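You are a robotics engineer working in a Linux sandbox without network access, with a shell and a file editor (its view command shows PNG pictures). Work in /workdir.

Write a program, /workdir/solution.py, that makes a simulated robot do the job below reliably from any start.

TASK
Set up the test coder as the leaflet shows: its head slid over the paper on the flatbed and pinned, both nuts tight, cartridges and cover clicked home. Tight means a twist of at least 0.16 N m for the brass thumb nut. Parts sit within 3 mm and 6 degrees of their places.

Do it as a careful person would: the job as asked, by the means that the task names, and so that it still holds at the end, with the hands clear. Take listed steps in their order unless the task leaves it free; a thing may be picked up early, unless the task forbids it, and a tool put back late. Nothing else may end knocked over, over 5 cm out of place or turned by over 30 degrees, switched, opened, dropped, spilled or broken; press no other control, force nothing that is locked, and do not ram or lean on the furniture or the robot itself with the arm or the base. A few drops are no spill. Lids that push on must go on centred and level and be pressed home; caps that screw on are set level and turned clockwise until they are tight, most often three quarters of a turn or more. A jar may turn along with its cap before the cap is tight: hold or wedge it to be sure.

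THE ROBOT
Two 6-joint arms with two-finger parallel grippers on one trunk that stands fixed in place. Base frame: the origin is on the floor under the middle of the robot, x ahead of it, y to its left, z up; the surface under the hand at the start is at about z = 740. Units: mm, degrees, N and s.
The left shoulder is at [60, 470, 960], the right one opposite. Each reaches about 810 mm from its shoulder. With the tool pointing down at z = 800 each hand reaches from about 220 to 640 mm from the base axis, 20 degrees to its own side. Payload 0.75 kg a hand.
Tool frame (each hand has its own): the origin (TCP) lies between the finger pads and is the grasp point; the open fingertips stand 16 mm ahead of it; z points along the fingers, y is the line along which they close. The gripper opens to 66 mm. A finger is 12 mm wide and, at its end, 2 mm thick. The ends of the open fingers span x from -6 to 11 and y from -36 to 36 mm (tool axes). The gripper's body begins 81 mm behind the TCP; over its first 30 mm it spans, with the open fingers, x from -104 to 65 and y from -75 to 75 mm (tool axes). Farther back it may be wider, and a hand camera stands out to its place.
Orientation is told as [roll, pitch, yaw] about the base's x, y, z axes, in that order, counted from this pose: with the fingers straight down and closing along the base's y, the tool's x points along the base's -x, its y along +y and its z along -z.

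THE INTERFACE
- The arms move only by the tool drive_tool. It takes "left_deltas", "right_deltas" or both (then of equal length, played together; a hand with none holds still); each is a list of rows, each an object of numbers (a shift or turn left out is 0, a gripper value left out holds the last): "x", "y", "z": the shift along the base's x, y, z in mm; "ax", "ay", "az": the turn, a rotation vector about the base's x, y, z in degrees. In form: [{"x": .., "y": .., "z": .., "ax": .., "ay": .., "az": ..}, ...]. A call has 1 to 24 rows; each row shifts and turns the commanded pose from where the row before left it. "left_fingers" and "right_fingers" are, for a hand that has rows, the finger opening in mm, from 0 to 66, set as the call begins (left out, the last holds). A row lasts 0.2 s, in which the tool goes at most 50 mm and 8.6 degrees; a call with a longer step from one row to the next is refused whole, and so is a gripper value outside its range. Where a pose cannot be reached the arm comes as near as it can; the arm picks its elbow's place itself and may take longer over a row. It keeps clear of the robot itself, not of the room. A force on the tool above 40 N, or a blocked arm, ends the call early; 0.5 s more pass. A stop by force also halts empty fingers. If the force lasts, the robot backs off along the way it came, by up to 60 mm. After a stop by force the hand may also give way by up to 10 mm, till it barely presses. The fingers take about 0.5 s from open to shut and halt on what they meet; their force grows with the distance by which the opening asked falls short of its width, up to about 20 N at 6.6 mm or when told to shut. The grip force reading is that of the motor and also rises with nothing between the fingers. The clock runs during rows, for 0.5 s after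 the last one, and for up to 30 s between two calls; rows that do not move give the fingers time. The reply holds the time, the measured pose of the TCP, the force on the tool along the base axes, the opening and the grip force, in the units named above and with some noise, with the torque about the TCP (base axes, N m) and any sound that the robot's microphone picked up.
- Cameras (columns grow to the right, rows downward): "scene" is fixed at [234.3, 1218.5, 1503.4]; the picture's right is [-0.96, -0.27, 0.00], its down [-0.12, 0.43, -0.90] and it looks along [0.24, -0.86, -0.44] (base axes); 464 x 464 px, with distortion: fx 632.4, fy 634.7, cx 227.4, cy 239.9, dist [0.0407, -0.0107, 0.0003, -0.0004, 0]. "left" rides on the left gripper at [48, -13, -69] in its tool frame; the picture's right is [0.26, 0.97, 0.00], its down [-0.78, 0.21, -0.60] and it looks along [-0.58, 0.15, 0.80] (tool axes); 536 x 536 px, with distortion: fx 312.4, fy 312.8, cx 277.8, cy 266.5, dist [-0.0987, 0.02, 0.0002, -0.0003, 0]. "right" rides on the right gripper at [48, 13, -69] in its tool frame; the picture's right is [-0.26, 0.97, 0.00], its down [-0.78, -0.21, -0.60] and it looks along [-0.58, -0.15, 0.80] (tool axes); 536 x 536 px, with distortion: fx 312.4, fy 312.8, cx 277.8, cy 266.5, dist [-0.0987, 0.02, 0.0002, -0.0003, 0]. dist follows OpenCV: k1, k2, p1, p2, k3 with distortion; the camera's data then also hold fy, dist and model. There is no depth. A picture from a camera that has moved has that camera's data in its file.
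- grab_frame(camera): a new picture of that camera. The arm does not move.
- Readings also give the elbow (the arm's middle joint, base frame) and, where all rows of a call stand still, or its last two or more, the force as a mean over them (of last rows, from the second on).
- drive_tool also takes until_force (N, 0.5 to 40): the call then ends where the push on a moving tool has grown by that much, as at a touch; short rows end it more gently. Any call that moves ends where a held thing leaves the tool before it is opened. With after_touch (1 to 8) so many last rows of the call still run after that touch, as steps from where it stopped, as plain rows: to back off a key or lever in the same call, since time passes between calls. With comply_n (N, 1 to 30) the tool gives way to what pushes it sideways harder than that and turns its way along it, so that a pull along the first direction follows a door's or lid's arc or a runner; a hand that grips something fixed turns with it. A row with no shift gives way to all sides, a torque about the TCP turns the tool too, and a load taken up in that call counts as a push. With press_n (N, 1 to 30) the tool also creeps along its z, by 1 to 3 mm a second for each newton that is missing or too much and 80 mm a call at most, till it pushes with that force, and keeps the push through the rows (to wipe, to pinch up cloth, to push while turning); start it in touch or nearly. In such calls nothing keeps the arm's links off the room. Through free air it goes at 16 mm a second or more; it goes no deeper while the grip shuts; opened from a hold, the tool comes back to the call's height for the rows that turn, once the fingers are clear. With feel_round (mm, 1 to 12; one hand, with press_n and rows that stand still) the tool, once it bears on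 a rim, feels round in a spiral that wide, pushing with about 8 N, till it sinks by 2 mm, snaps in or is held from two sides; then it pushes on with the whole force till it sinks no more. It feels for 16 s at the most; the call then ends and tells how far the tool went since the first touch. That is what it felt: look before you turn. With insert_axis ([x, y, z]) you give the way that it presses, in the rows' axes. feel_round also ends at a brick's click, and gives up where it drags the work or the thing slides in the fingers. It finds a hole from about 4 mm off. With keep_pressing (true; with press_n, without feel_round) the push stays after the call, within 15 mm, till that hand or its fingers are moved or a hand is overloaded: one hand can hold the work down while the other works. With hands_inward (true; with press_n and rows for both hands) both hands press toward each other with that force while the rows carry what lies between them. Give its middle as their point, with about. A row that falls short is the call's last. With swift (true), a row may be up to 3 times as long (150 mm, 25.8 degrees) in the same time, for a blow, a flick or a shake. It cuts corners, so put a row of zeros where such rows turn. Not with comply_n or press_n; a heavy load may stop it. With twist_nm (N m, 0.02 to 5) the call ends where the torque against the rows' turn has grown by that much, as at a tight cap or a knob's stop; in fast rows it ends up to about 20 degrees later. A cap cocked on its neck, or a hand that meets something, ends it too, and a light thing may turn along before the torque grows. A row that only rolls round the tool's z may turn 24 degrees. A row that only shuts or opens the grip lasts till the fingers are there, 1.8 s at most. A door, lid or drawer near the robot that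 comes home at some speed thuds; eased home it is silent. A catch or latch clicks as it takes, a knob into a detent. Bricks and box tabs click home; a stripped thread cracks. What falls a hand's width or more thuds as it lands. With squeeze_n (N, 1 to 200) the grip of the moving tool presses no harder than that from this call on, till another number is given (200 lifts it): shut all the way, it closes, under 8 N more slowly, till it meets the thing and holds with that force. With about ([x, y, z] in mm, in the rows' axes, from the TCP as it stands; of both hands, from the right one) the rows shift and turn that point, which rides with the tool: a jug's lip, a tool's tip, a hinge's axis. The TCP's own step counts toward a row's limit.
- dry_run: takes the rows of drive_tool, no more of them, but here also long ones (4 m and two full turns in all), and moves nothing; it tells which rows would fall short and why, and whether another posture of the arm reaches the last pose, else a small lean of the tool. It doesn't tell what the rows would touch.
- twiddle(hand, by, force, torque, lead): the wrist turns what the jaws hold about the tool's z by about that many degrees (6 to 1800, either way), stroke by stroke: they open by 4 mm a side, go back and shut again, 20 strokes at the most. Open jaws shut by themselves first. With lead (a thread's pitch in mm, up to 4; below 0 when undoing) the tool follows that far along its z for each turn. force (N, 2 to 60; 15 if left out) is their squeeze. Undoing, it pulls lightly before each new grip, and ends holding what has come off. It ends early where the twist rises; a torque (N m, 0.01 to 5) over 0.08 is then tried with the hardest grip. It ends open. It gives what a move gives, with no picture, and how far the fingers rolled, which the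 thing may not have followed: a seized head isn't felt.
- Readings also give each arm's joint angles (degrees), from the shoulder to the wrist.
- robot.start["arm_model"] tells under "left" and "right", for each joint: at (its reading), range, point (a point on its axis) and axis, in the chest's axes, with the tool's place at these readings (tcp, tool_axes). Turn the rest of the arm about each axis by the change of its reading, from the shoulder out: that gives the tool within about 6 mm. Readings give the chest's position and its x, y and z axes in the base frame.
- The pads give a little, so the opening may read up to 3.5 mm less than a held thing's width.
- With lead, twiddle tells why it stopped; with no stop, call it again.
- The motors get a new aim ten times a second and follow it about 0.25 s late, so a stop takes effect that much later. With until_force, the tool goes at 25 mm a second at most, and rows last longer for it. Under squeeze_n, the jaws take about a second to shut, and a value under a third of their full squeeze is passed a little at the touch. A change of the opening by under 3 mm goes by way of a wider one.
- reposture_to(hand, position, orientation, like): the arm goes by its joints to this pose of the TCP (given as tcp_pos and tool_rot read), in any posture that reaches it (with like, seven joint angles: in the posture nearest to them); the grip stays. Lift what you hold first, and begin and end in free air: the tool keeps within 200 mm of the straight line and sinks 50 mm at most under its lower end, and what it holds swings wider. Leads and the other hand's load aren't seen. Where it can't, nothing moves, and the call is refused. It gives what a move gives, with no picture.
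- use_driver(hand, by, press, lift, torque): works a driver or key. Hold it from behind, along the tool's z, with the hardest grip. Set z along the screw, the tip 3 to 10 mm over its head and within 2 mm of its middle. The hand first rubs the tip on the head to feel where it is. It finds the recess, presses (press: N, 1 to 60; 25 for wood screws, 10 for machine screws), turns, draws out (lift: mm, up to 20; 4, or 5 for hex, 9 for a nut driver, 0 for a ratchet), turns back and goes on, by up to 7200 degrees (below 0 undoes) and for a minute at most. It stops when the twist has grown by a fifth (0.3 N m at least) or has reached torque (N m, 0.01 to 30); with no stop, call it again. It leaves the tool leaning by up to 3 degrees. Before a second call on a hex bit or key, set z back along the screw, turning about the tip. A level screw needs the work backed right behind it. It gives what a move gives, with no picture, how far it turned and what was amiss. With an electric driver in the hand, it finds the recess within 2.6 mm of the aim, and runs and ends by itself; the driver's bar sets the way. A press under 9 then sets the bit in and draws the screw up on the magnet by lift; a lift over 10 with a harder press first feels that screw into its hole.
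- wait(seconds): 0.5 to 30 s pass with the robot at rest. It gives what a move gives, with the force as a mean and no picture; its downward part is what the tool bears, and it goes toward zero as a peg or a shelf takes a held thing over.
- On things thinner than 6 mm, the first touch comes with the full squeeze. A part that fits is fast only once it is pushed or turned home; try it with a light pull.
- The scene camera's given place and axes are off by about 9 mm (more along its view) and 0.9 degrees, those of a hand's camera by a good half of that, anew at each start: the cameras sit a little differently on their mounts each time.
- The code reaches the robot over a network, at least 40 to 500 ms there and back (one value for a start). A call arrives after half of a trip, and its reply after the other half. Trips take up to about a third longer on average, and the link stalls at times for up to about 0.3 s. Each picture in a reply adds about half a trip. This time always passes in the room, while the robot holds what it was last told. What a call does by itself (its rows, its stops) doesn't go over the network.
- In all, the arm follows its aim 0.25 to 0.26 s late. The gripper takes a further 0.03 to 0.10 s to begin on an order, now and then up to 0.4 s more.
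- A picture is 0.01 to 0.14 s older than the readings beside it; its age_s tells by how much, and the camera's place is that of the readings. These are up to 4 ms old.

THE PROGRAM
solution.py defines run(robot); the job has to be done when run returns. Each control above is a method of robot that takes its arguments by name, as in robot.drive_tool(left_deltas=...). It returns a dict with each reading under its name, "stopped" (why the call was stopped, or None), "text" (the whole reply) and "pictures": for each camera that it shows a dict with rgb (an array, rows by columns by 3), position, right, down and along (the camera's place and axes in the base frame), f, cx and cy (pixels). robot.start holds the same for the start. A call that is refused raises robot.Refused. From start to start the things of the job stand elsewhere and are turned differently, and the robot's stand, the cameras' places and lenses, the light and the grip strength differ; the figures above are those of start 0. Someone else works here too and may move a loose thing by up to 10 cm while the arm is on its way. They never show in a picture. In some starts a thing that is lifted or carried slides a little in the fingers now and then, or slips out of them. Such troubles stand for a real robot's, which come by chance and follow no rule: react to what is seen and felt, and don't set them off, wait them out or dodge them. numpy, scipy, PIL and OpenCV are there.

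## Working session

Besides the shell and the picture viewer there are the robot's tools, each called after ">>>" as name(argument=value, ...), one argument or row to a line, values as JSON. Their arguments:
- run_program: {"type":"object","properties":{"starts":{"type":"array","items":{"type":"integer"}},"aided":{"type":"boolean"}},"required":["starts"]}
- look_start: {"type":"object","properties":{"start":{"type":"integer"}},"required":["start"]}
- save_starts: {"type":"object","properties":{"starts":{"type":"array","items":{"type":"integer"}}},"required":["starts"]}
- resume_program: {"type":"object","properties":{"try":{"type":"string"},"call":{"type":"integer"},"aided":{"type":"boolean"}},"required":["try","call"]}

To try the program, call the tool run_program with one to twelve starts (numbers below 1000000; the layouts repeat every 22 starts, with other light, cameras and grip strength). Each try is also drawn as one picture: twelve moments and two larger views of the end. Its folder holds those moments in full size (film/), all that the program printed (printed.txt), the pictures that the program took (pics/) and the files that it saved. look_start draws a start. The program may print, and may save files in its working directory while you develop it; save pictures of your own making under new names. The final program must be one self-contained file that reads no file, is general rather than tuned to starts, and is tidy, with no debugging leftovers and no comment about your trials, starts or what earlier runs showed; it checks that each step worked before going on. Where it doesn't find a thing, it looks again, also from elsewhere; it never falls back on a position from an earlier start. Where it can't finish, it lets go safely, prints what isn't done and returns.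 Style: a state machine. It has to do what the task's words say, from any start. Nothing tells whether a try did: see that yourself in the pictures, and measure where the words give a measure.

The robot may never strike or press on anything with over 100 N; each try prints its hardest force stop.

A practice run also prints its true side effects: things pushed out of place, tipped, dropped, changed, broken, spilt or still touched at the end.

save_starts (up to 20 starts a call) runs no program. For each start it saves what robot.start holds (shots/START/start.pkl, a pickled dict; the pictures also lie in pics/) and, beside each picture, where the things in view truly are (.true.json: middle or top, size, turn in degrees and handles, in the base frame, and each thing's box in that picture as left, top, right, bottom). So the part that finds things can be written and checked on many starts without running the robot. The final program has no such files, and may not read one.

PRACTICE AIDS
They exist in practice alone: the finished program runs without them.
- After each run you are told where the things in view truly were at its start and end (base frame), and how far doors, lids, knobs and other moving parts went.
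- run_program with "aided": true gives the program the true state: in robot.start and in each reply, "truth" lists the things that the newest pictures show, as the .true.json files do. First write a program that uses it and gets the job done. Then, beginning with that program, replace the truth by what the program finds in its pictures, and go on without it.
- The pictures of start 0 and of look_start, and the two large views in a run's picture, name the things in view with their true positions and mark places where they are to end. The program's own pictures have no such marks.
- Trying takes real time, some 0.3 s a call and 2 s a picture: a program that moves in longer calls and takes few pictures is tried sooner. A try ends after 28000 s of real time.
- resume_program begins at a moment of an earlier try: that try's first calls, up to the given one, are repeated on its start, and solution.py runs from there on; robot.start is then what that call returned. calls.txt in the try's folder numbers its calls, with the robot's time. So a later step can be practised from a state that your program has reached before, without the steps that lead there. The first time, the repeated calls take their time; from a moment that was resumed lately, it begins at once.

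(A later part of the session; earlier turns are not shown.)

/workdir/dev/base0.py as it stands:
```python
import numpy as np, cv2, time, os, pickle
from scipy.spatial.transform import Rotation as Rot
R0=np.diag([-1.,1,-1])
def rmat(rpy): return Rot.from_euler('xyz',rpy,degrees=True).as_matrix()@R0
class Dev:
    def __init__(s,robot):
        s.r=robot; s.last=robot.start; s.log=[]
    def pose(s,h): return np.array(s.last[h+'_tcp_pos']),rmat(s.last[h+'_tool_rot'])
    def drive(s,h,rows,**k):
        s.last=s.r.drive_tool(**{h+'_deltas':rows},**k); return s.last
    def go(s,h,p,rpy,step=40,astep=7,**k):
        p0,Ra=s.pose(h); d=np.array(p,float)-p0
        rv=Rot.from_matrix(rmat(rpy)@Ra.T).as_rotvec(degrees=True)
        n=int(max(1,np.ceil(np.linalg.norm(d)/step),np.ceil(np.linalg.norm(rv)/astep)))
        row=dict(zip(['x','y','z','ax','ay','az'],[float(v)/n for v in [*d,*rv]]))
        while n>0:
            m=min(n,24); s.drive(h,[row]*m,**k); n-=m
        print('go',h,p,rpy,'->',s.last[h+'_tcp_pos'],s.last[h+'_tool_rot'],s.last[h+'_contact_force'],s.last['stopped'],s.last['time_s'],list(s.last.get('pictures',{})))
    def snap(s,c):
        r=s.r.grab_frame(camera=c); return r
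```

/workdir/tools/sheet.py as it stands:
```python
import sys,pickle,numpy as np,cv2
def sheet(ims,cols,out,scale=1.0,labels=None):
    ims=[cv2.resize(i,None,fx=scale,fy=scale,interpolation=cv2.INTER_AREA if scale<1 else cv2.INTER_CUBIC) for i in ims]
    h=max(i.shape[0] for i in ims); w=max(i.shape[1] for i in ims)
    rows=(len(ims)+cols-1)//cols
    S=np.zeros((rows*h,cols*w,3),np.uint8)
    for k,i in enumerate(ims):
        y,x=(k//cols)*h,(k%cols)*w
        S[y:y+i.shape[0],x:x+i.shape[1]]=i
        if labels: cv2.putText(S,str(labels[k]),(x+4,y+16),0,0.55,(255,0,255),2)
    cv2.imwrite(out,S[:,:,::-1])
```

>>> run_program(
  starts=[20],
)

```text
start 20: the program ran to its end; ended at 18 s after 15 calls; force stops 0; side effects: none; picture: runs/005_start20/film.png
truly, at the start (base frame, mm): paper guide middle [479.0, -145.0, 748.0], turned -84.0 degrees; paper guide middle [342.0, -317.0, 748.0], turned -85.0 degrees; hold-down roller middle [462.0, -250.0, 760.0], turned -90.0 degrees; lock pin middle [582.0, -129.0, 750.0], turned -13.0 degrees; photo eye middle [369.0, -188.0, 764.0], turned -49.0 degrees; brass thumb nut middle [581.0, -209.0, 748.0], turned 178.0 degrees; brass thumb nut middle [322.0, -189.0, 748.0], turned 174.0 degrees; print cartridge middle [353.0, 325.0, 770.0], turned 33.0 degrees; print cartridge middle [473.0, 293.0, 770.0], turned -66.0 degrees; print cartridge middle [416.0, 253.0, 770.0], turned -19.0 degrees; head cover middle [388.0, 449.0, 765.0], turned 128.0 degrees; coder head middle [474.0, 147.0, 807.0], slid to 0.0 (shut 0.0, open 215.0); leaflet middle [686.0, 298.0, 873.0], turned -91.0 degrees
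truly, at the end (base frame, mm): paper guide middle [479.0, -145.0, 748.0], turned -84.0 degrees; paper guide middle [342.0, -317.0, 748.0], turned -85.0 degrees; hold-down roller middle [462.0, -250.0, 760.0], turned -90.0 degrees; lock pin middle [582.0, -129.0, 750.0], turned -13.0 degrees; photo eye middle [369.0, -188.0, 764.0], turned -49.0 degrees; brass thumb nut middle [581.0, -209.0, 748.0], turned 178.0 degrees; brass thumb nut middle [322.0, -189.0, 748.0], turned 174.0 degrees; print cartridge middle [353.0, 325.0, 770.0], turned 33.0 degrees; head cover middle [388.0, 449.0, 765.0], turned 128.0 degrees; leaflet middle [686.0, 298.0, 873.0], turned -91.0 degrees; coder head middle [474.0, 147.0, 807.0], slid to 0.0 (shut 0.0, open 215.0)
truly, parts that move: coder head slides from 0 (shut) to 215 (open) mm: 0 at the start, 0 to 0 on the way, 0 at the end
go left [480, 298, 1000] [0, -15, 0] -> [481.5, 298.1, 995.1] [0.0, -14.3, 0.0] [6.9, -3.7, 1.5] None 1.6 []
go left [680, 330, 945] [0, -15, 0] -> [672.6, 329.7, 944.6] [-0.1, -14.9, 0.1] [-6.8, 1.2, -0.8] None 3.8 []
go left [680, 240, 945] [0, -15, 0] -> [673.3, 325.8, 948.2] [-0.3, -15.5, -0.1] [-2.9, 0.5, 0.7] None 5.6 []
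go left [680, 150, 945] [0, -15, 0] -> [672.1, 320.1, 948.1] [-0.4, -15.5, -0.1] [-0.2, 0.8, 1.1] None 7.5 []
go left [625, 150, 870] [0, -15, 0] -> [627.9, 174.0, 880.4] [0.1, -15.2, -0.4] [-6.1, 4.1, 0.9] None 10.2 []
go left [625, 240, 870] [0, -15, 0] -> [625.7, 245.2, 854.4] [0.7, -13.7, 0.6] [14.1, -6.3, -2.4] None 12.3 []
go left [625, 420, 870] [0, -15, 0] -> [624.9, 419.1, 873.8] [-0.8, -15.0, 0.2] [11.0, -0.4, -0.6] None 15.0 []
go left [590, 420, 835] [0, -15, 0] -> [589.3, 417.7, 838.0] [0.0, -15.1, -0.3] [9.6, -0.5, -3.9] None 17.0 []
```

```bash
cd /workdir; python3 -c "
import sys,glob; sys.path.insert(0,'tools')
from sheet import *
F=sorted(glob.glob('runs/005_start20/pics/*left.png'))[1:]
F=[F[i] for i in (0,3,4,6)]
ims=[np.clip(cv2.imread(f)[::-1,::-1,::-1]*1.35,0,255).astype(np.uint8) for f in F]
sheet(ims,2,'view/a.png',1.5,[f[-12:] for f in F])
"
```

```text
(no output)
```

View /workdir/view/a.png

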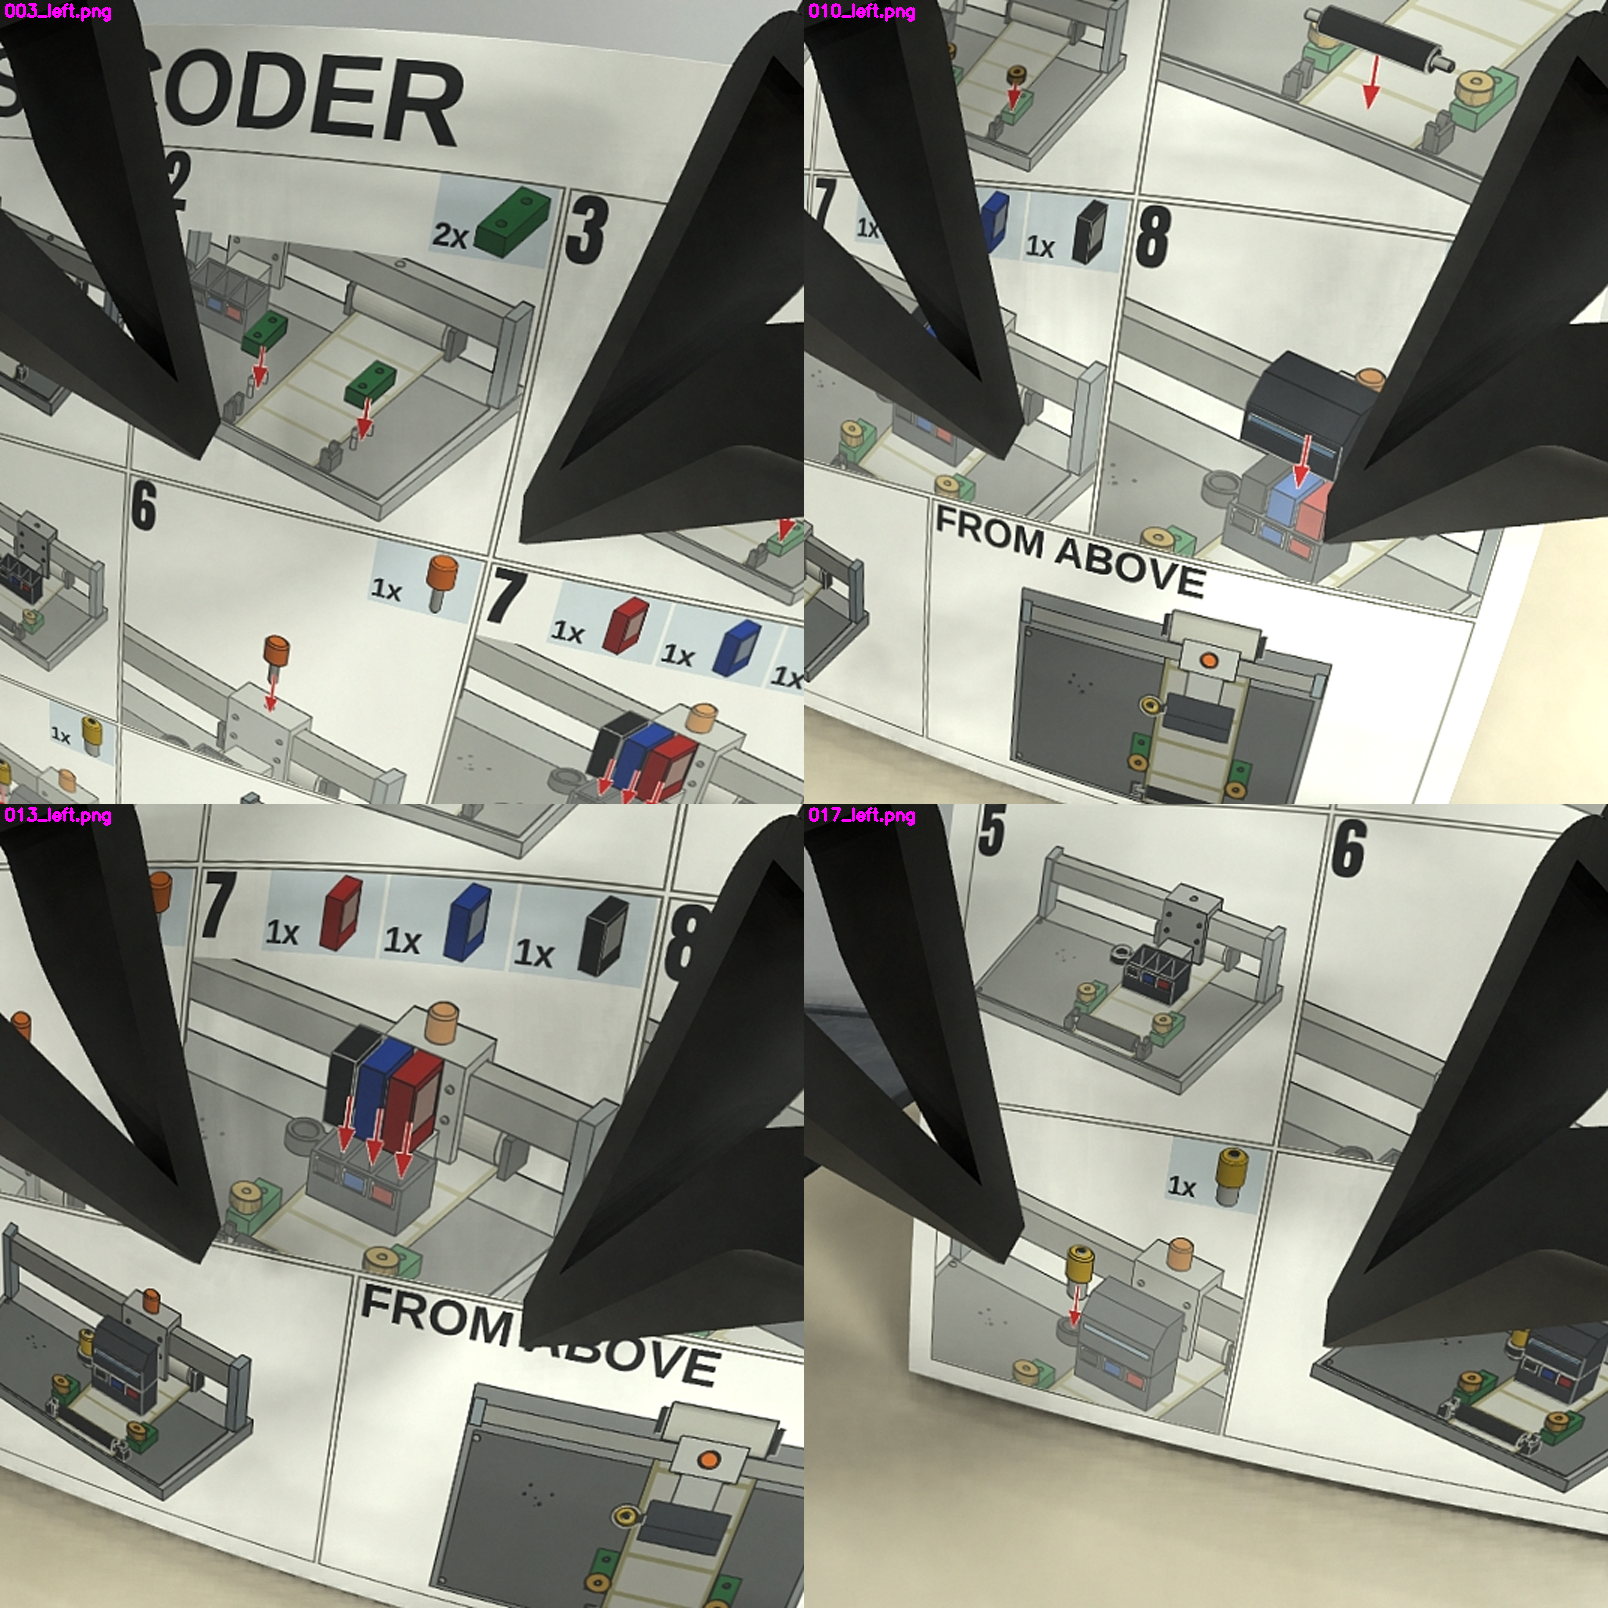

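```bash
cd /workdir; cat dev/base0.py > solution.py; cat >> solution.py <<'E'
def run(robot):
    d=Dev(robot)
    d.go('right',[330,-330,950],[0,0,0])
    for p,r in [([400,147,900],[0,0,0]),([440,147,900],[0,0,0]),([380,147,830],[0,-20,0]),([460,147,920],[0,20,0]),([440,230,860],[0,0,-60]),([440,290,830],[0,0,-60]),([330,60,830],[0,0,-45]),([300,50,800],[0,0,-45]),([330,330,830],[0,0,0]),([360,440,830],[0,0,0]),([330,400,790],[0,-25,0]),([330,400,950],[0,0,0])]:
        d.go('left',p,r); d.snap('left')
    for p,r in [([330,-50,850],[0,0,0]),([290,-50,800],[0,0,0]),([330,-100,800],[0,0,60]),([420,-250,830],[0,0,0]),([400,-250,790],[0,-20,0]),([400,-250,850],[0,0,0]),([440,-330,820],[0,0,80]),([330,-330,850],[0,0,0]),([310,-215,810],[0,0,30]),([330,-190,870],[0,0,0]),([530,-190,830],[0,-15,30])]:
        d.go('right',p,r); d.snap('right')
E
```

```text
(no output)
```

>>> run_program(
  starts=[20],
)

```text
start 20: the program ran to its end; ended at 66 s after 47 calls; force stops 0; side effects: none; picture: runs/006_start20/film.png
truly, at the start (base frame, mm): paper guide middle [479.0, -145.0, 748.0], turned -84.0 degrees; paper guide middle [342.0, -317.0, 748.0], turned -85.0 degrees; hold-down roller middle [462.0, -250.0, 760.0], turned -90.0 degrees; lock pin middle [582.0, -129.0, 750.0], turned -13.0 degrees; photo eye middle [369.0, -188.0, 764.0], turned -49.0 degrees; brass thumb nut middle [581.0, -209.0, 748.0], turned 178.0 degrees; brass thumb nut middle [322.0, -189.0, 748.0], turned 174.0 degrees; print cartridge middle [353.0, 325.0, 770.0], turned 33.0 degrees; print cartridge middle [473.0, 293.0, 770.0], turned -66.0 degrees; print cartridge middle [416.0, 253.0, 770.0], turned -19.0 degrees; head cover middle [388.0, 449.0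, 765.0], turned 128.0 degrees; coder head middle [474.0, 147.0, 807.0], slid to 0.0 (shut 0.0, open 215.0); leaflet middle [686.0, 298.0, 873.0], turned -91.0 degrees
truly, at the end (base frame, mm): paper guide middle [479.0, -145.0, 748.0], turned -84.0 degrees; paper guide middle [342.0, -317.0, 748.0], turned -85.0 degrees; hold-down roller middle [462.0, -250.0, 760.0], turned -90.0 degrees; lock pin middle [582.0, -129.0, 750.0], turned -13.0 degrees; brass thumb nut middle [581.0, -209.0, 748.0], turned 178.0 degrees; print cartridge middle [353.0, 325.0, 770.0], turned 33.0 degrees; print cartridge middle [416.0, 253.0, 770.0], turned -19.0 degrees; head cover middle [388.0, 449.0, 765.0], turned 128.0 degrees; coder head middle [474.0, 147.0, 807.0], slid to 0.0 (shut 0.0, open 215.0); leaflet middle [686.0, 298.0, 873.0], turned -91.0 degrees
truly, parts that move: coder head slides from 0 (shut) to 215 (open) mm: 0 at the start, 0 to 0 on the way, 0 at the end
7, 900] [0, 0, 0] -> [395.7, 151.2, 900.6] [0.3, 0.5, -0.1] [-4.4, 6.2, -0.1] None 3.5 []
go left [440, 147, 900] [0, 0, 0] -> [441.5, 146.0, 898.4] [0.0, -0.3, 0.1] [-7.6, 4.9, -0.4] None 5.5 []
go left [380, 147, 830] [0, -20, 0] -> [379.5, 145.9, 823.4] [0.4, -19.2, -0.2] [4.6, -5.9, -2.8] None 7.9 []
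go left [460, 147, 920] [0, 20, 0] -> [463.0, 146.6, 926.7] [-0.3, 18.9, 0.6] [-9.0, 6.4, -2.2] None 10.8 []
go left [440, 230, 860] [0, 0, -60] -> [436.4, 228.1, 853.3] [-1.7, 1.2, -60.2] [8.2, -5.7, -2.0] None 14.4 []
go left [440, 290, 830] [0, 0, -60] -> [440.7, 291.5, 832.4] [-0.1, -0.4, -60.1] [6.1, -2.9, -3.3] None 16.4 []
go left [330, 60, 830] [0, 0, -45] -> [330.1, 61.4, 836.4] [1.2, -0.4, -45.5] [-4.6, 7.3, 0.4] None 19.5 []
go left [300, 50, 800] [0, 0, -45] -> [302.9, 47.2, 803.3] [0.2, -0.7, -45.0] [0.7, -1.4, 3.2] None 21.6 []
go left [330, 330, 830] [0, 0, 0] -> [327.7, 330.1, 825.4] [0.5, 0.8, 0.1] [4.6, -3.0, -2.9] None 24.8 []
go left [360, 440, 830] [0, 0, 0] -> [356.0, 439.5, 829.3] [-0.6, 0.5, 0.1] [0.4, -0.1, -3.3] None 27.2 []
go left [330, 400, 790] [0, -25, 0] -> [339.7, 407.6, 801.7] [-0.1, -21.1, 0.3] [3.8, -1.2, -1.1] None 29.7 []
go left [330, 400, 950] [0, 0, 0] -> [329.2, 401.1, 943.7] [0.1, 0.4, 0.0] [1.1, -0.4, -2.6] None 32.2 []
go right [330, -50, 850] [0, 0, 0] -> [328.7, -54.3, 849.4] [0.0, -0.3, 0.1] [-3.6, -5.7, 0.2] None 35.5 []
go right [290, -50, 800] [0, 0, 0] -> [291.9, -47.2, 804.1] [0.3, -0.6, 0.0] [-0.3, 0.8, 2.1] None 37.4 []
go right [330, -100, 800] [0, 0, 60] -> [327.9, -103.6, 787.0] [0.5, 1.9, 59.6] [4.9, 6.9, -4.8] None 40.8 []
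go right [420, -250, 830] [0, 0, 0] -> [417.6, -248.3, 831.3] [-1.5, -0.2, 0.8] [4.6, 3.5, -3.9] None 44.3 []
go right [400, -250, 790] [0, -20, 0] -> [401.5, -250.2, 793.6] [0.3, -20.1, -0.7] [4.2, 3.2, -3.0] None 46.5 []
go right [400, -250, 850] [0, 0, 0] -> [398.1, -250.6, 848.9] [0.0, -0.6, 0.5] [-0.9, 0.2, -2.5] None 48.6 []
go right [440, -330, 820] [0, 0, 80] -> [441.0, -326.5, 827.1] [1.9, -0.5, 79.5] [-5.0, -1.7, 0.7] None 52.7 []
go right [330, -330, 850] [0, 0, 0] -> [334.0, -330.9, 847.8] [-1.3, 0.5, 0.7] [4.8, 2.8, -3.1] None 56.8 []
go right [310, -215, 810] [0, 0, 30] -> [307.2, -219.5, 813.1] [0.0, -0.2, 29.1] [-4.0, -3.5, 0.6] None 59.3 []
go right [330, -190, 870] [0, 0, 0] -> [329.9, -189.7, 860.5] [-1.0, 0.5, 0.7] [0.4, -0.4, -3.4] None 62.1 []
go right [530, -190, 830] [0, -15, 30] -> [528.0, -189.3, 835.2] [1.5, -15.2, 29.3] [-5.4, -2.8, 1.6] None 65.0 []
```

```bash
cd /workdir; python3 -c "
import sys,glob; sys.path.insert(0,'tools')
from sheet import *
for h in ['left','right']:
  F=sorted(glob.glob(f'runs/006_start20/pics/*{h}.png'))[1:]
  ims=[np.clip(cv2.imread(f)[::-1,::-1,::-1]*1.3,0,255).astype(np.uint8) for f in F]
  sheet(ims,4,f'view/{h}.png',0.92,[f[-13:] for f in F])
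"
```

```text
(no output)
```

View /workdir/view/left.png

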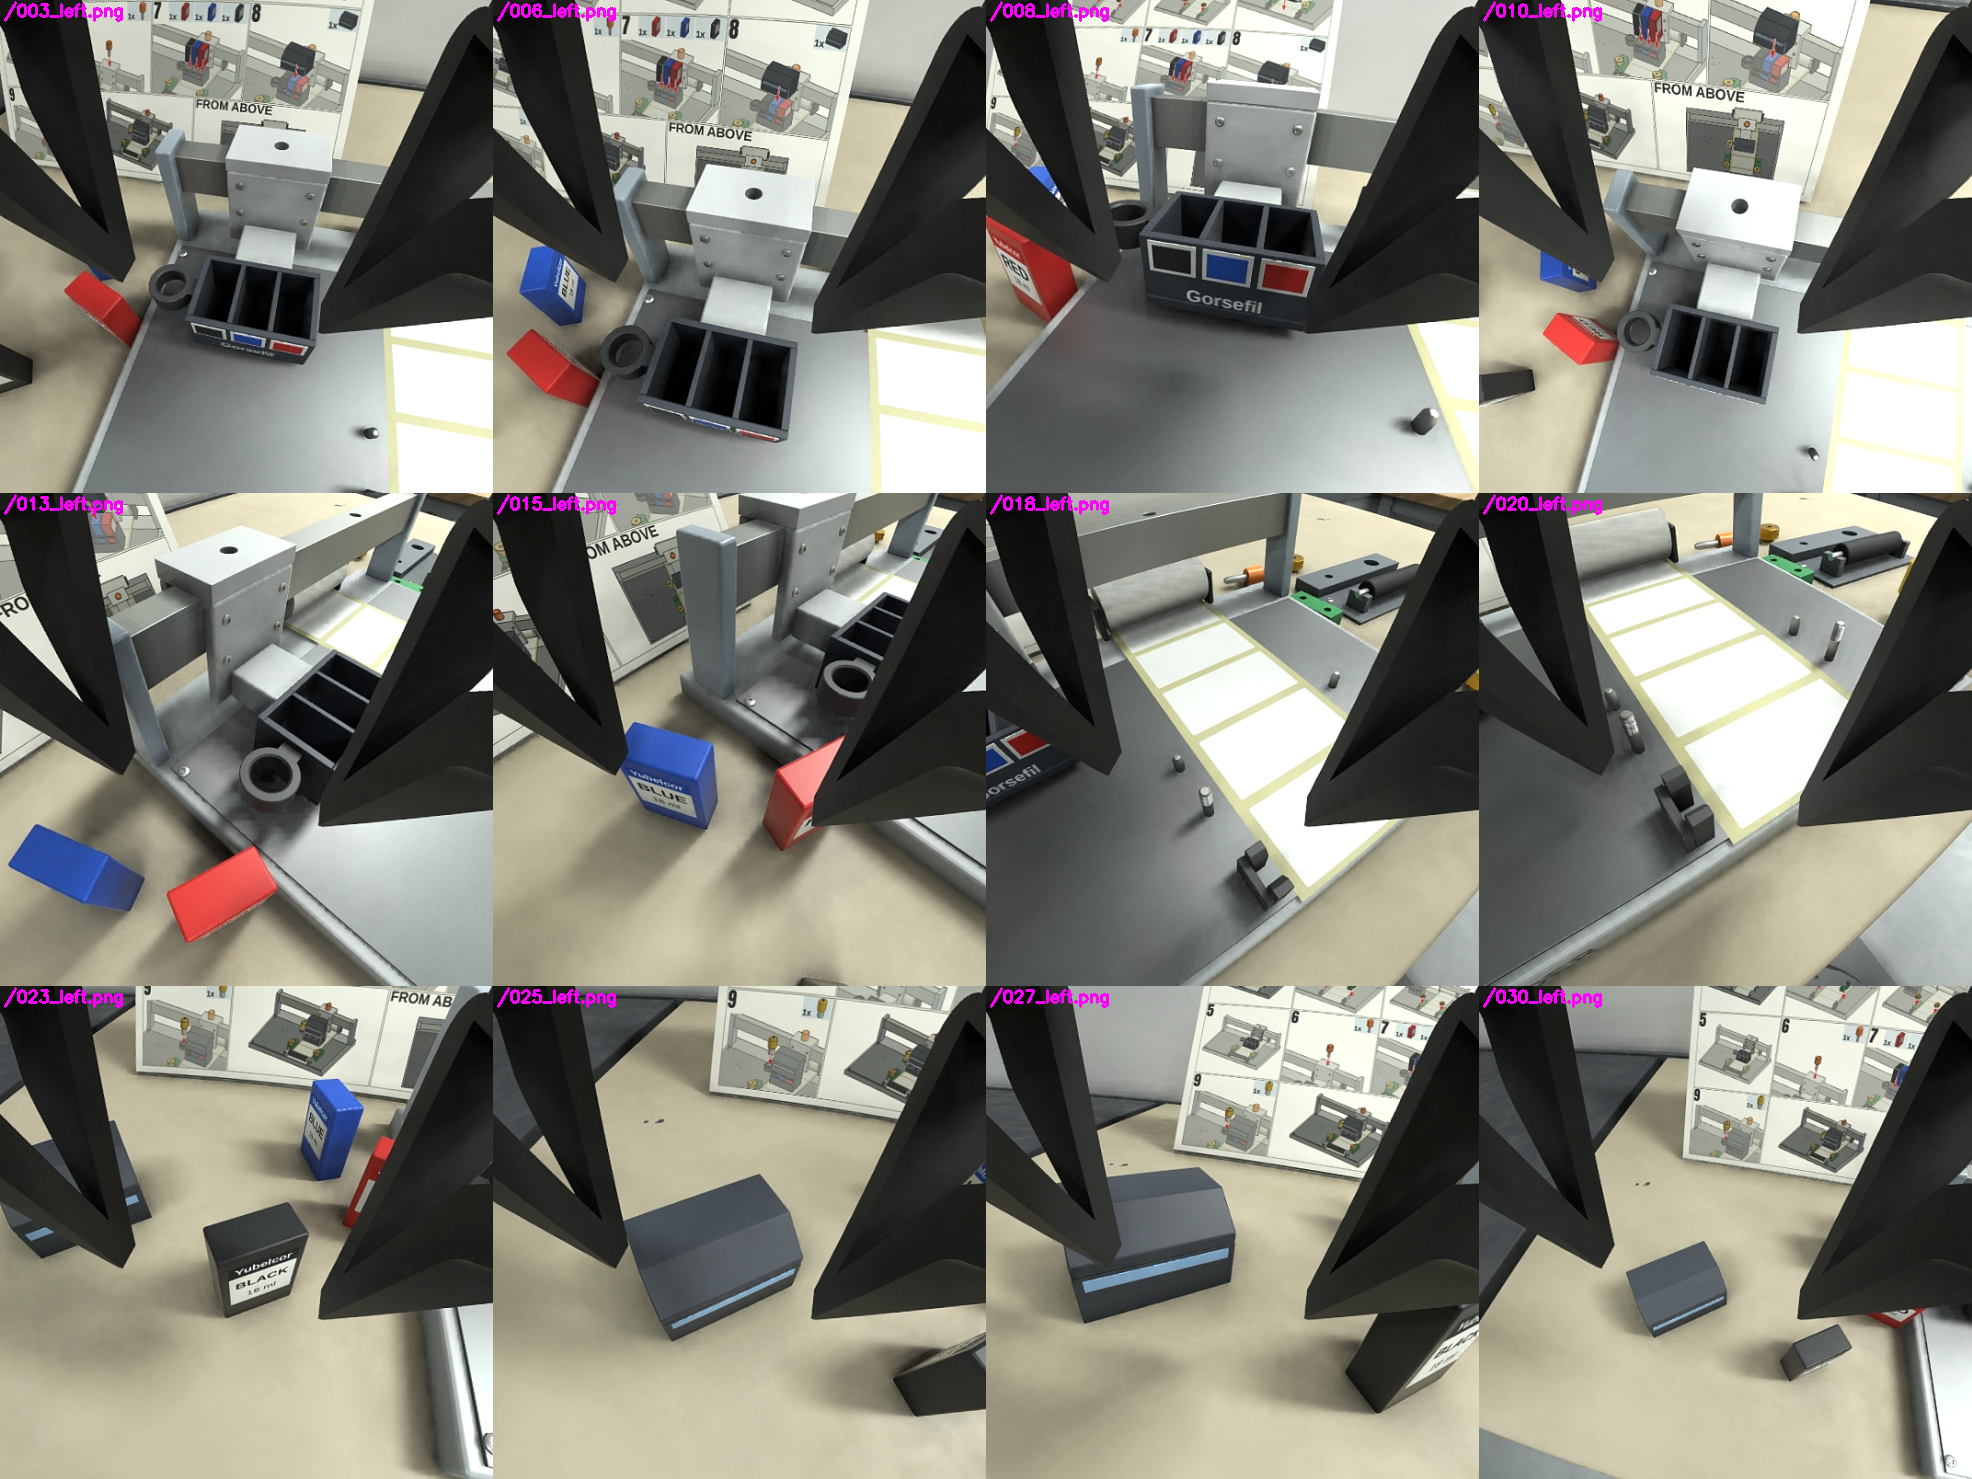

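View /workdir/view/right.png

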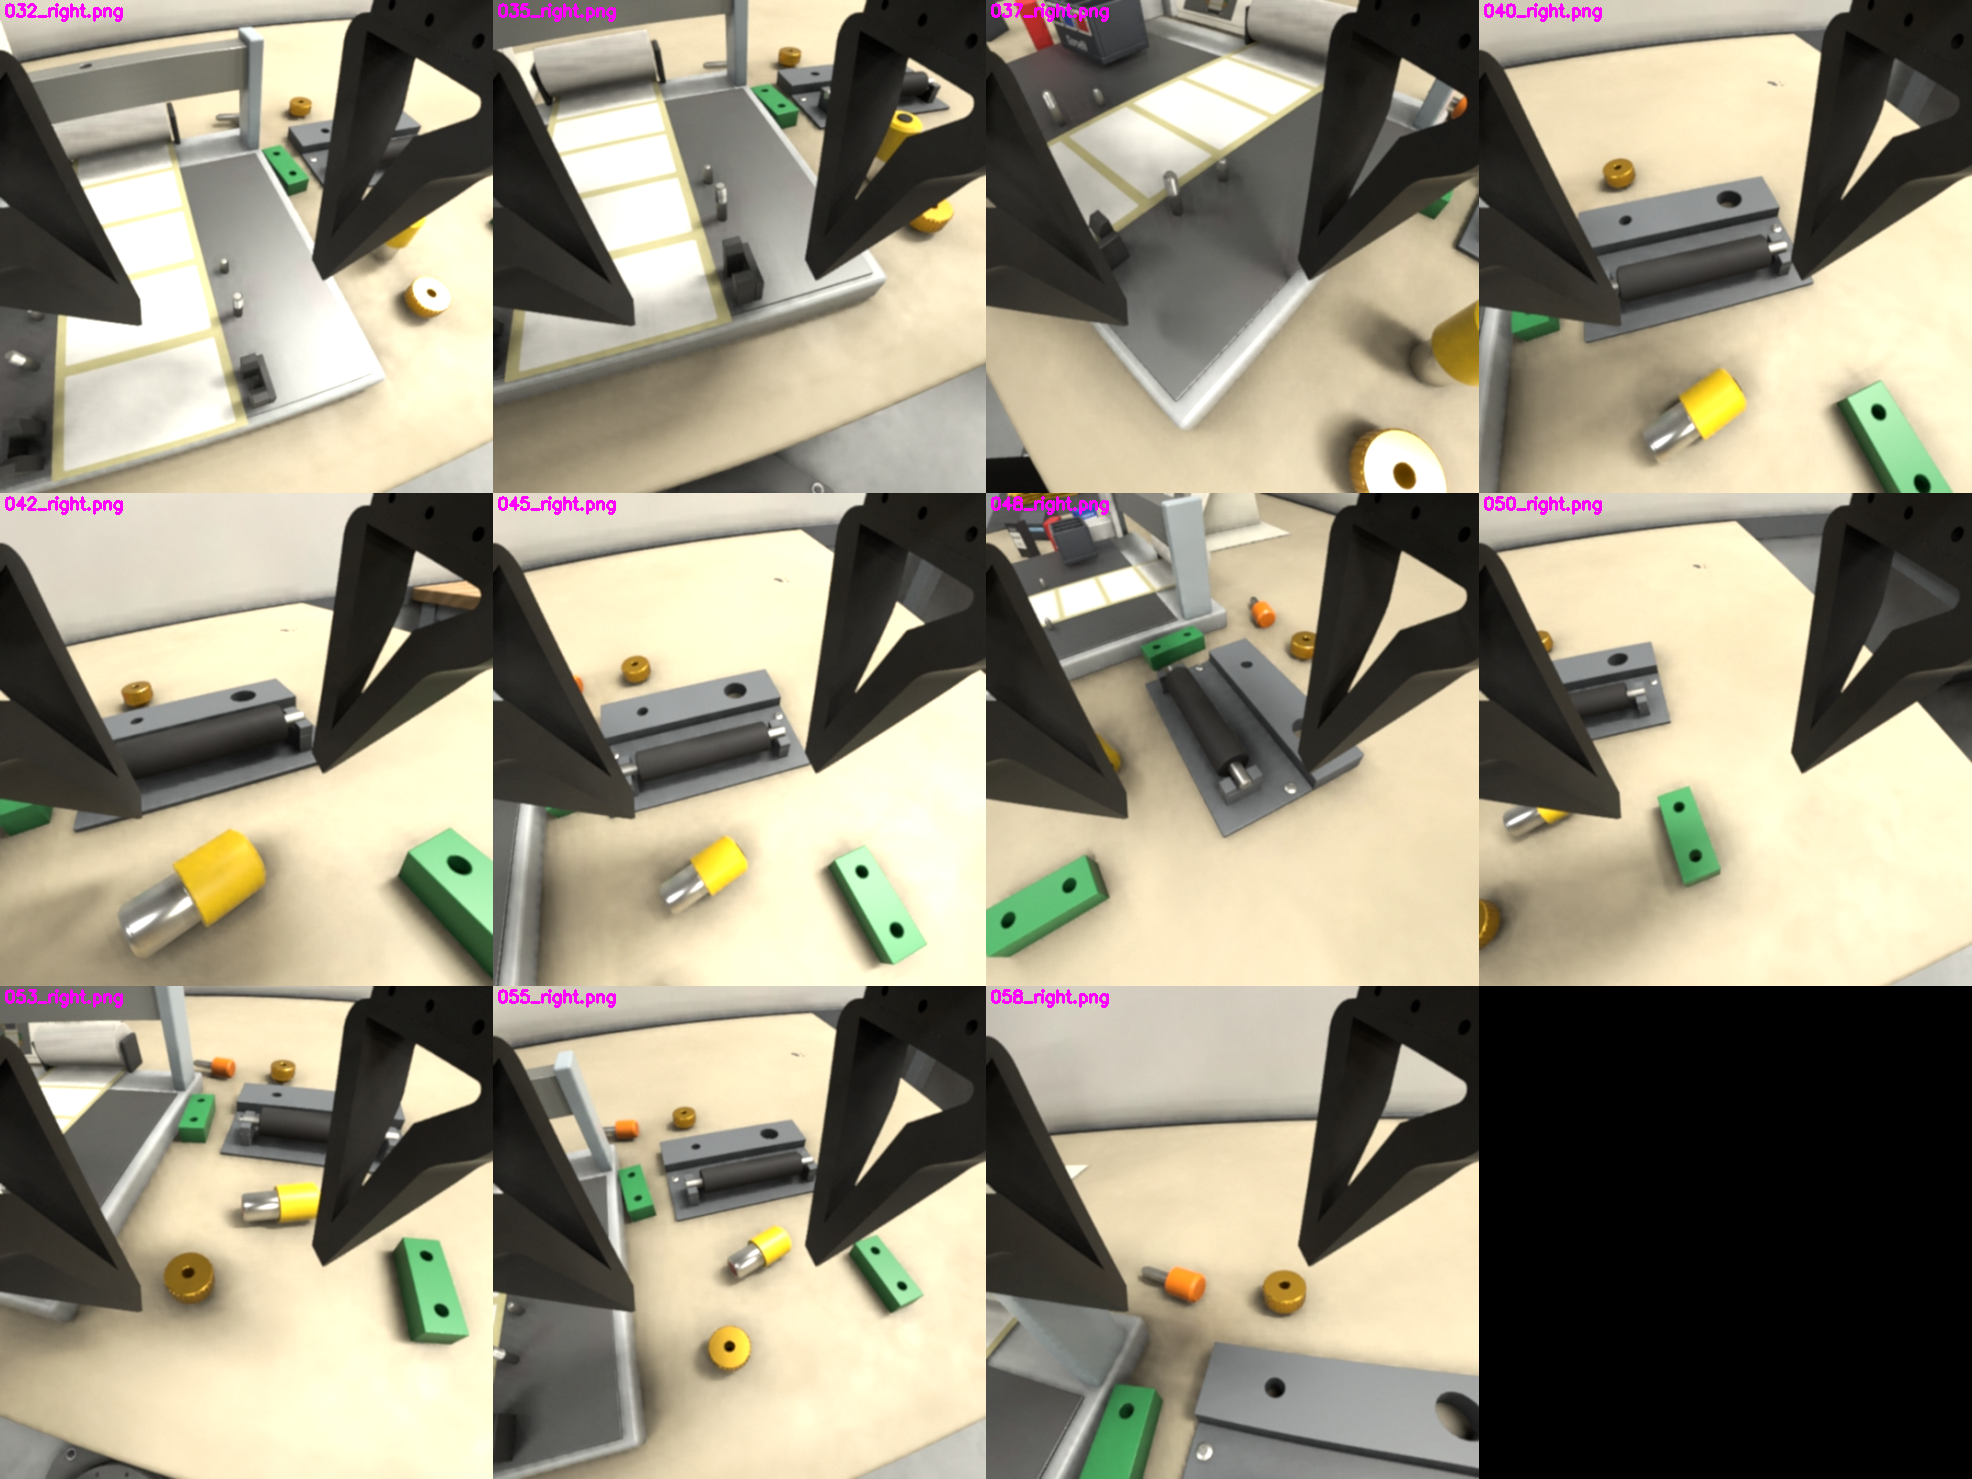

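```bash
cd /workdir; ls -la --time-style=full-iso runs/006_start20 runs/006_start20/pics | head -24; which gcc g++ cc; python3 -c "
import cv2,scipy,numpy; print(cv2.__version__,scipy.__version__,numpy.__version__)
import pkgutil; print([m.name for m in pkgutil.iter_modules() if 'site-packages' in str(m.module_finder)])"
cat dev/base0.py > solution.py; cat >> solution.py <<'E'
def run(robot):
    d=Dev(robot); L=[]
    def rec(tag,r):
        L.append((tag,{k:v for k,v in r.items() if k!='pictures'})); d.last=r
    def mv(rows,**k):
        lr=[dict(x=r.get('x',0),y=-r.get('y',0),z=r.get('z',0),ax=-r.get('ax',0),ay=r.get('ay',0),az=-r.get('az',0)) for r in rows]
        t=time.time(); r=robot.drive_tool(right_deltas=rows,left_deltas=lr,**k); rec(rows,r); L[-1][1]['real']=time.time()-t
    rec([],robot.start)
    mv([{}]); mv([{}])
    mv([dict(x=10,y=-5,z=-10)]*6)
    for i in range(2): rec([],robot.wait(seconds=2))
    for ax in ['x','y','z']:
        for s in (1,-1,1):
            for i in range(8): mv([{ax:2.0*s}])
    for ax in ['ax','ay','az']:
        for s in (1,-1):
            for i in range(5): mv([{ax:0.8*s}])
    rng=np.random.default_rng(0); cur=np.zeros(6)
    for i in range(30):
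        t=rng.uniform(-1,1,6)*[70,60,50,20,20,40]; t[1]-=30
        dd=t-cur; cur=t
        n=int(np.ceil(max(np.linalg.norm(dd[:3])/30,np.linalg.norm(dd[3:])/7)))
        mv([dict(zip(['x','y','z','ax','ay','az'],map(float,dd/n)))]*n)
        mv([{}]*3)
    pickle.dump(L,open('log.pkl','wb'))
    d.go('right',[330,-200,1000],[0,0,0]); d.go('left',[330,200,1000],[0,0,0])
    d.go('right',[330,-100,1000],[0,0,0])
    d.go('left',[330,130,1040],[0,-45,-90]); d.snap('left')
    d.go('right',[330,-100,1000],[0,0,90]); d.snap('left')
    d.go('right',[330,-100,1000],[0,0,180]); d.snap('left')
    d.go('right',[330,-100,950],[0,0,180]); d.snap('left')
E
```

```text
runs/006_start20:
total 884
drwxr-xr-x 4 agent agent   4096 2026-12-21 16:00:20.254175354 +0000 .
drwxr-xr-x 6 agent agent   4096 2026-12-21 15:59:26.558173504 +0000 ..
-rw-r--r-- 1 agent agent    971 1970-01-01 00:00:00.000000000 +0000 calls.txt
drwxr-xr-x 2 agent agent   4096 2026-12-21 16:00:20.234175353 +0000 film
-rw-r--r-- 1 agent agent 872856 1970-01-01 00:00:00.000000000 +0000 film.png
drwxr-xr-x 2 agent agent   4096 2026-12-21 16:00:13.459886488 +0000 pics
-rw-r--r-- 1 agent agent   2623 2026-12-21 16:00:12.218448689 +0000 printed.txt
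-rw-r--r-- 1 agent agent   1874 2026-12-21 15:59:26.565655637 +0000 solution.py

runs/006_start20/pics:
total 8660
drwxr-xr-x 2 agent agent   4096 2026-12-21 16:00:13.459886488 +0000 .
drwxr-xr-x 4 agent agent   4096 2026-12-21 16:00:20.254175354 +0000 ..
-rw-r--r-- 1 agent agent    270 1970-01-01 00:00:00.000000000 +0000 000_left.json
-rw-r--r-- 1 agent agent 377035 1970-01-01 00:00:00.000000000 +0000 000_left.png
-rw-r--r-- 1 agent agent    273 1970-01-01 00:00:00.000000000 +0000 000_right.json
-rw-r--r-- 1 agent agent 317121 1970-01-01 00:00:00.000000000 +0000 000_right.png
-rw-r--r-- 1 agent agent    277 1970-01-01 00:00:00.000000000 +0000 000_scene.json
-rw-r--r-- 1 agent agent 286689 1970-01-01 00:00:00.000000000 +0000 000_scene.png
-rw-r--r-- 1 agent agent    272 1970-01-01 00:00:00.000000000 +0000 003_left.json
-rw-r--r-- 1 agent agent 353828 1970-01-01 00:00:00.000000000 +0000 003_left.png
-rw-r--r-- 1 agent agent    273 1970-01-01 00:00:00.000000000 +0000 006_left.json
4.12.0 1.16.1 2.3.5
['OpenGL', 'PIL', 'absl', 'etils', 'fsspec', 'glfw', 'importlib_resources', 'mujoco', 'numpy', 'scipy', 'typing_extensions', 'zipp']which: no gcc in (/usr/local/sbin:/usr/local/bin:/usr/sbin:/usr/bin:/sbin:/bin)
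which: no g++ in (/usr/local/sbin:/usr/local/bin:/usr/sbin:/usr/bin:/sbin:/bin)
which: no cc in (/usr/local/sbin:/usr/local/bin:/usr/sbin:/usr/bin:/sbin:/bin)
```

>>> run_program(
  starts=[20],
)

```text
start 20: the program ran to its end; ended at 265 s after 178 calls; force stops 0; side effects: none; picture: runs/007_start20/film.png
truly, at the start (base frame, mm): paper guide middle [479.0, -145.0, 748.0], turned -84.0 degrees; paper guide middle [342.0, -317.0, 748.0], turned -85.0 degrees; hold-down roller middle [462.0, -250.0, 760.0], turned -90.0 degrees; lock pin middle [582.0, -129.0, 750.0], turned -13.0 degrees; photo eye middle [369.0, -188.0, 764.0], turned -49.0 degrees; brass thumb nut middle [581.0, -209.0, 748.0], turned 178.0 degrees; brass thumb nut middle [322.0, -189.0, 748.0], turned 174.0 degrees; print cartridge middle [353.0, 325.0, 770.0], turned 33.0 degrees; print cartridge middle [473.0, 293.0, 770.0], turned -66.0 degrees; print cartridge middle [416.0, 253.0, 770.0], turned -19.0 degrees; head cover middle [388.0, 449.0, 765.0], turned 128.0 degrees; coder head middle [474.0, 147.0, 807.0], slid to 0.0 (shut 0.0, open 215.0); leaflet middle [686.0, 298.0, 873.0], turned -91.0 degrees
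truly, at the end (base frame, mm): paper guide middle [479.0, -145.0, 748.0], turned -84.0 degrees; paper guide middle [342.0, -317.0, 748.0], turned -85.0 degrees; hold-down roller middle [462.0, -250.0, 760.0], turned -90.0 degrees; photo eye middle [369.0, -188.0, 764.0], turned -49.0 degrees; brass thumb nut middle [322.0, -189.0, 748.0], turned 174.0 degrees; print cartridge middle [353.0, 325.0, 770.0], turned 33.0 degrees; print cartridge middle [473.0, 293.0, 770.0], turned -66.0 degrees; print cartridge middle [416.0, 253.0, 770.0], turned -19.0 degrees; head cover middle [388.0, 449.0, 765.0], turned 128.0 degrees; coder head middle [474.0, 147.0, 807.0], slid to 0.0 (shut 0.0, open 215.0); leaflet middle [686.0, 298.0, 873.0], turned -91.0 degrees
truly, parts that move: coder head slides from 0 (shut) to 215 (open) mm: 0 at the start, 0 to 0 on the way, 0 at the end
go right [330, -200, 1000] [0, 0, 0] -> [331.9, -197.3, 997.9] [-0.4, 0.7, 0.9] [4.4, 4.9, 1.6] None 245.9 []
go left [330, 200, 1000] [0, 0, 0] -> [331.5, 196.1, 997.3] [0.8, 0.8, -1.1] [4.6, -6.2, 0.5] None 248.2 []
go right [330, -100, 1000] [0, 0, 0] -> [327.1, -103.2, 1004.3] [0.3, -0.6, 0.0] [-3.1, -6.2, -2.6] None 249.8 []
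go left [330, 130, 1040] [0, -45, -90] -> [325.7, 133.5, 1043.3] [-2.4, -45.4, -88.5] [-4.6, 2.1, -1.8] None 253.7 []
go right [330, -100, 1000] [0, 0, 90] -> [329.5, -99.2, 998.5] [1.1, 0.1, 89.6] [-2.0, -3.1, 0.1] None 257.9 []
go right [330, -100, 1000] [0, 0, 180] -> [330.4, -100.8, 999.5] [0.4, -1.4, -180.0] [-3.8, -4.2, -1.7] None 262.1 []
go right [330, -100, 950] [0, 0, 180] -> [331.5, -99.7, 954.7] [-0.5, 0.2, -179.8] [-0.2, 0.0, 2.6] None 264.0 []
```

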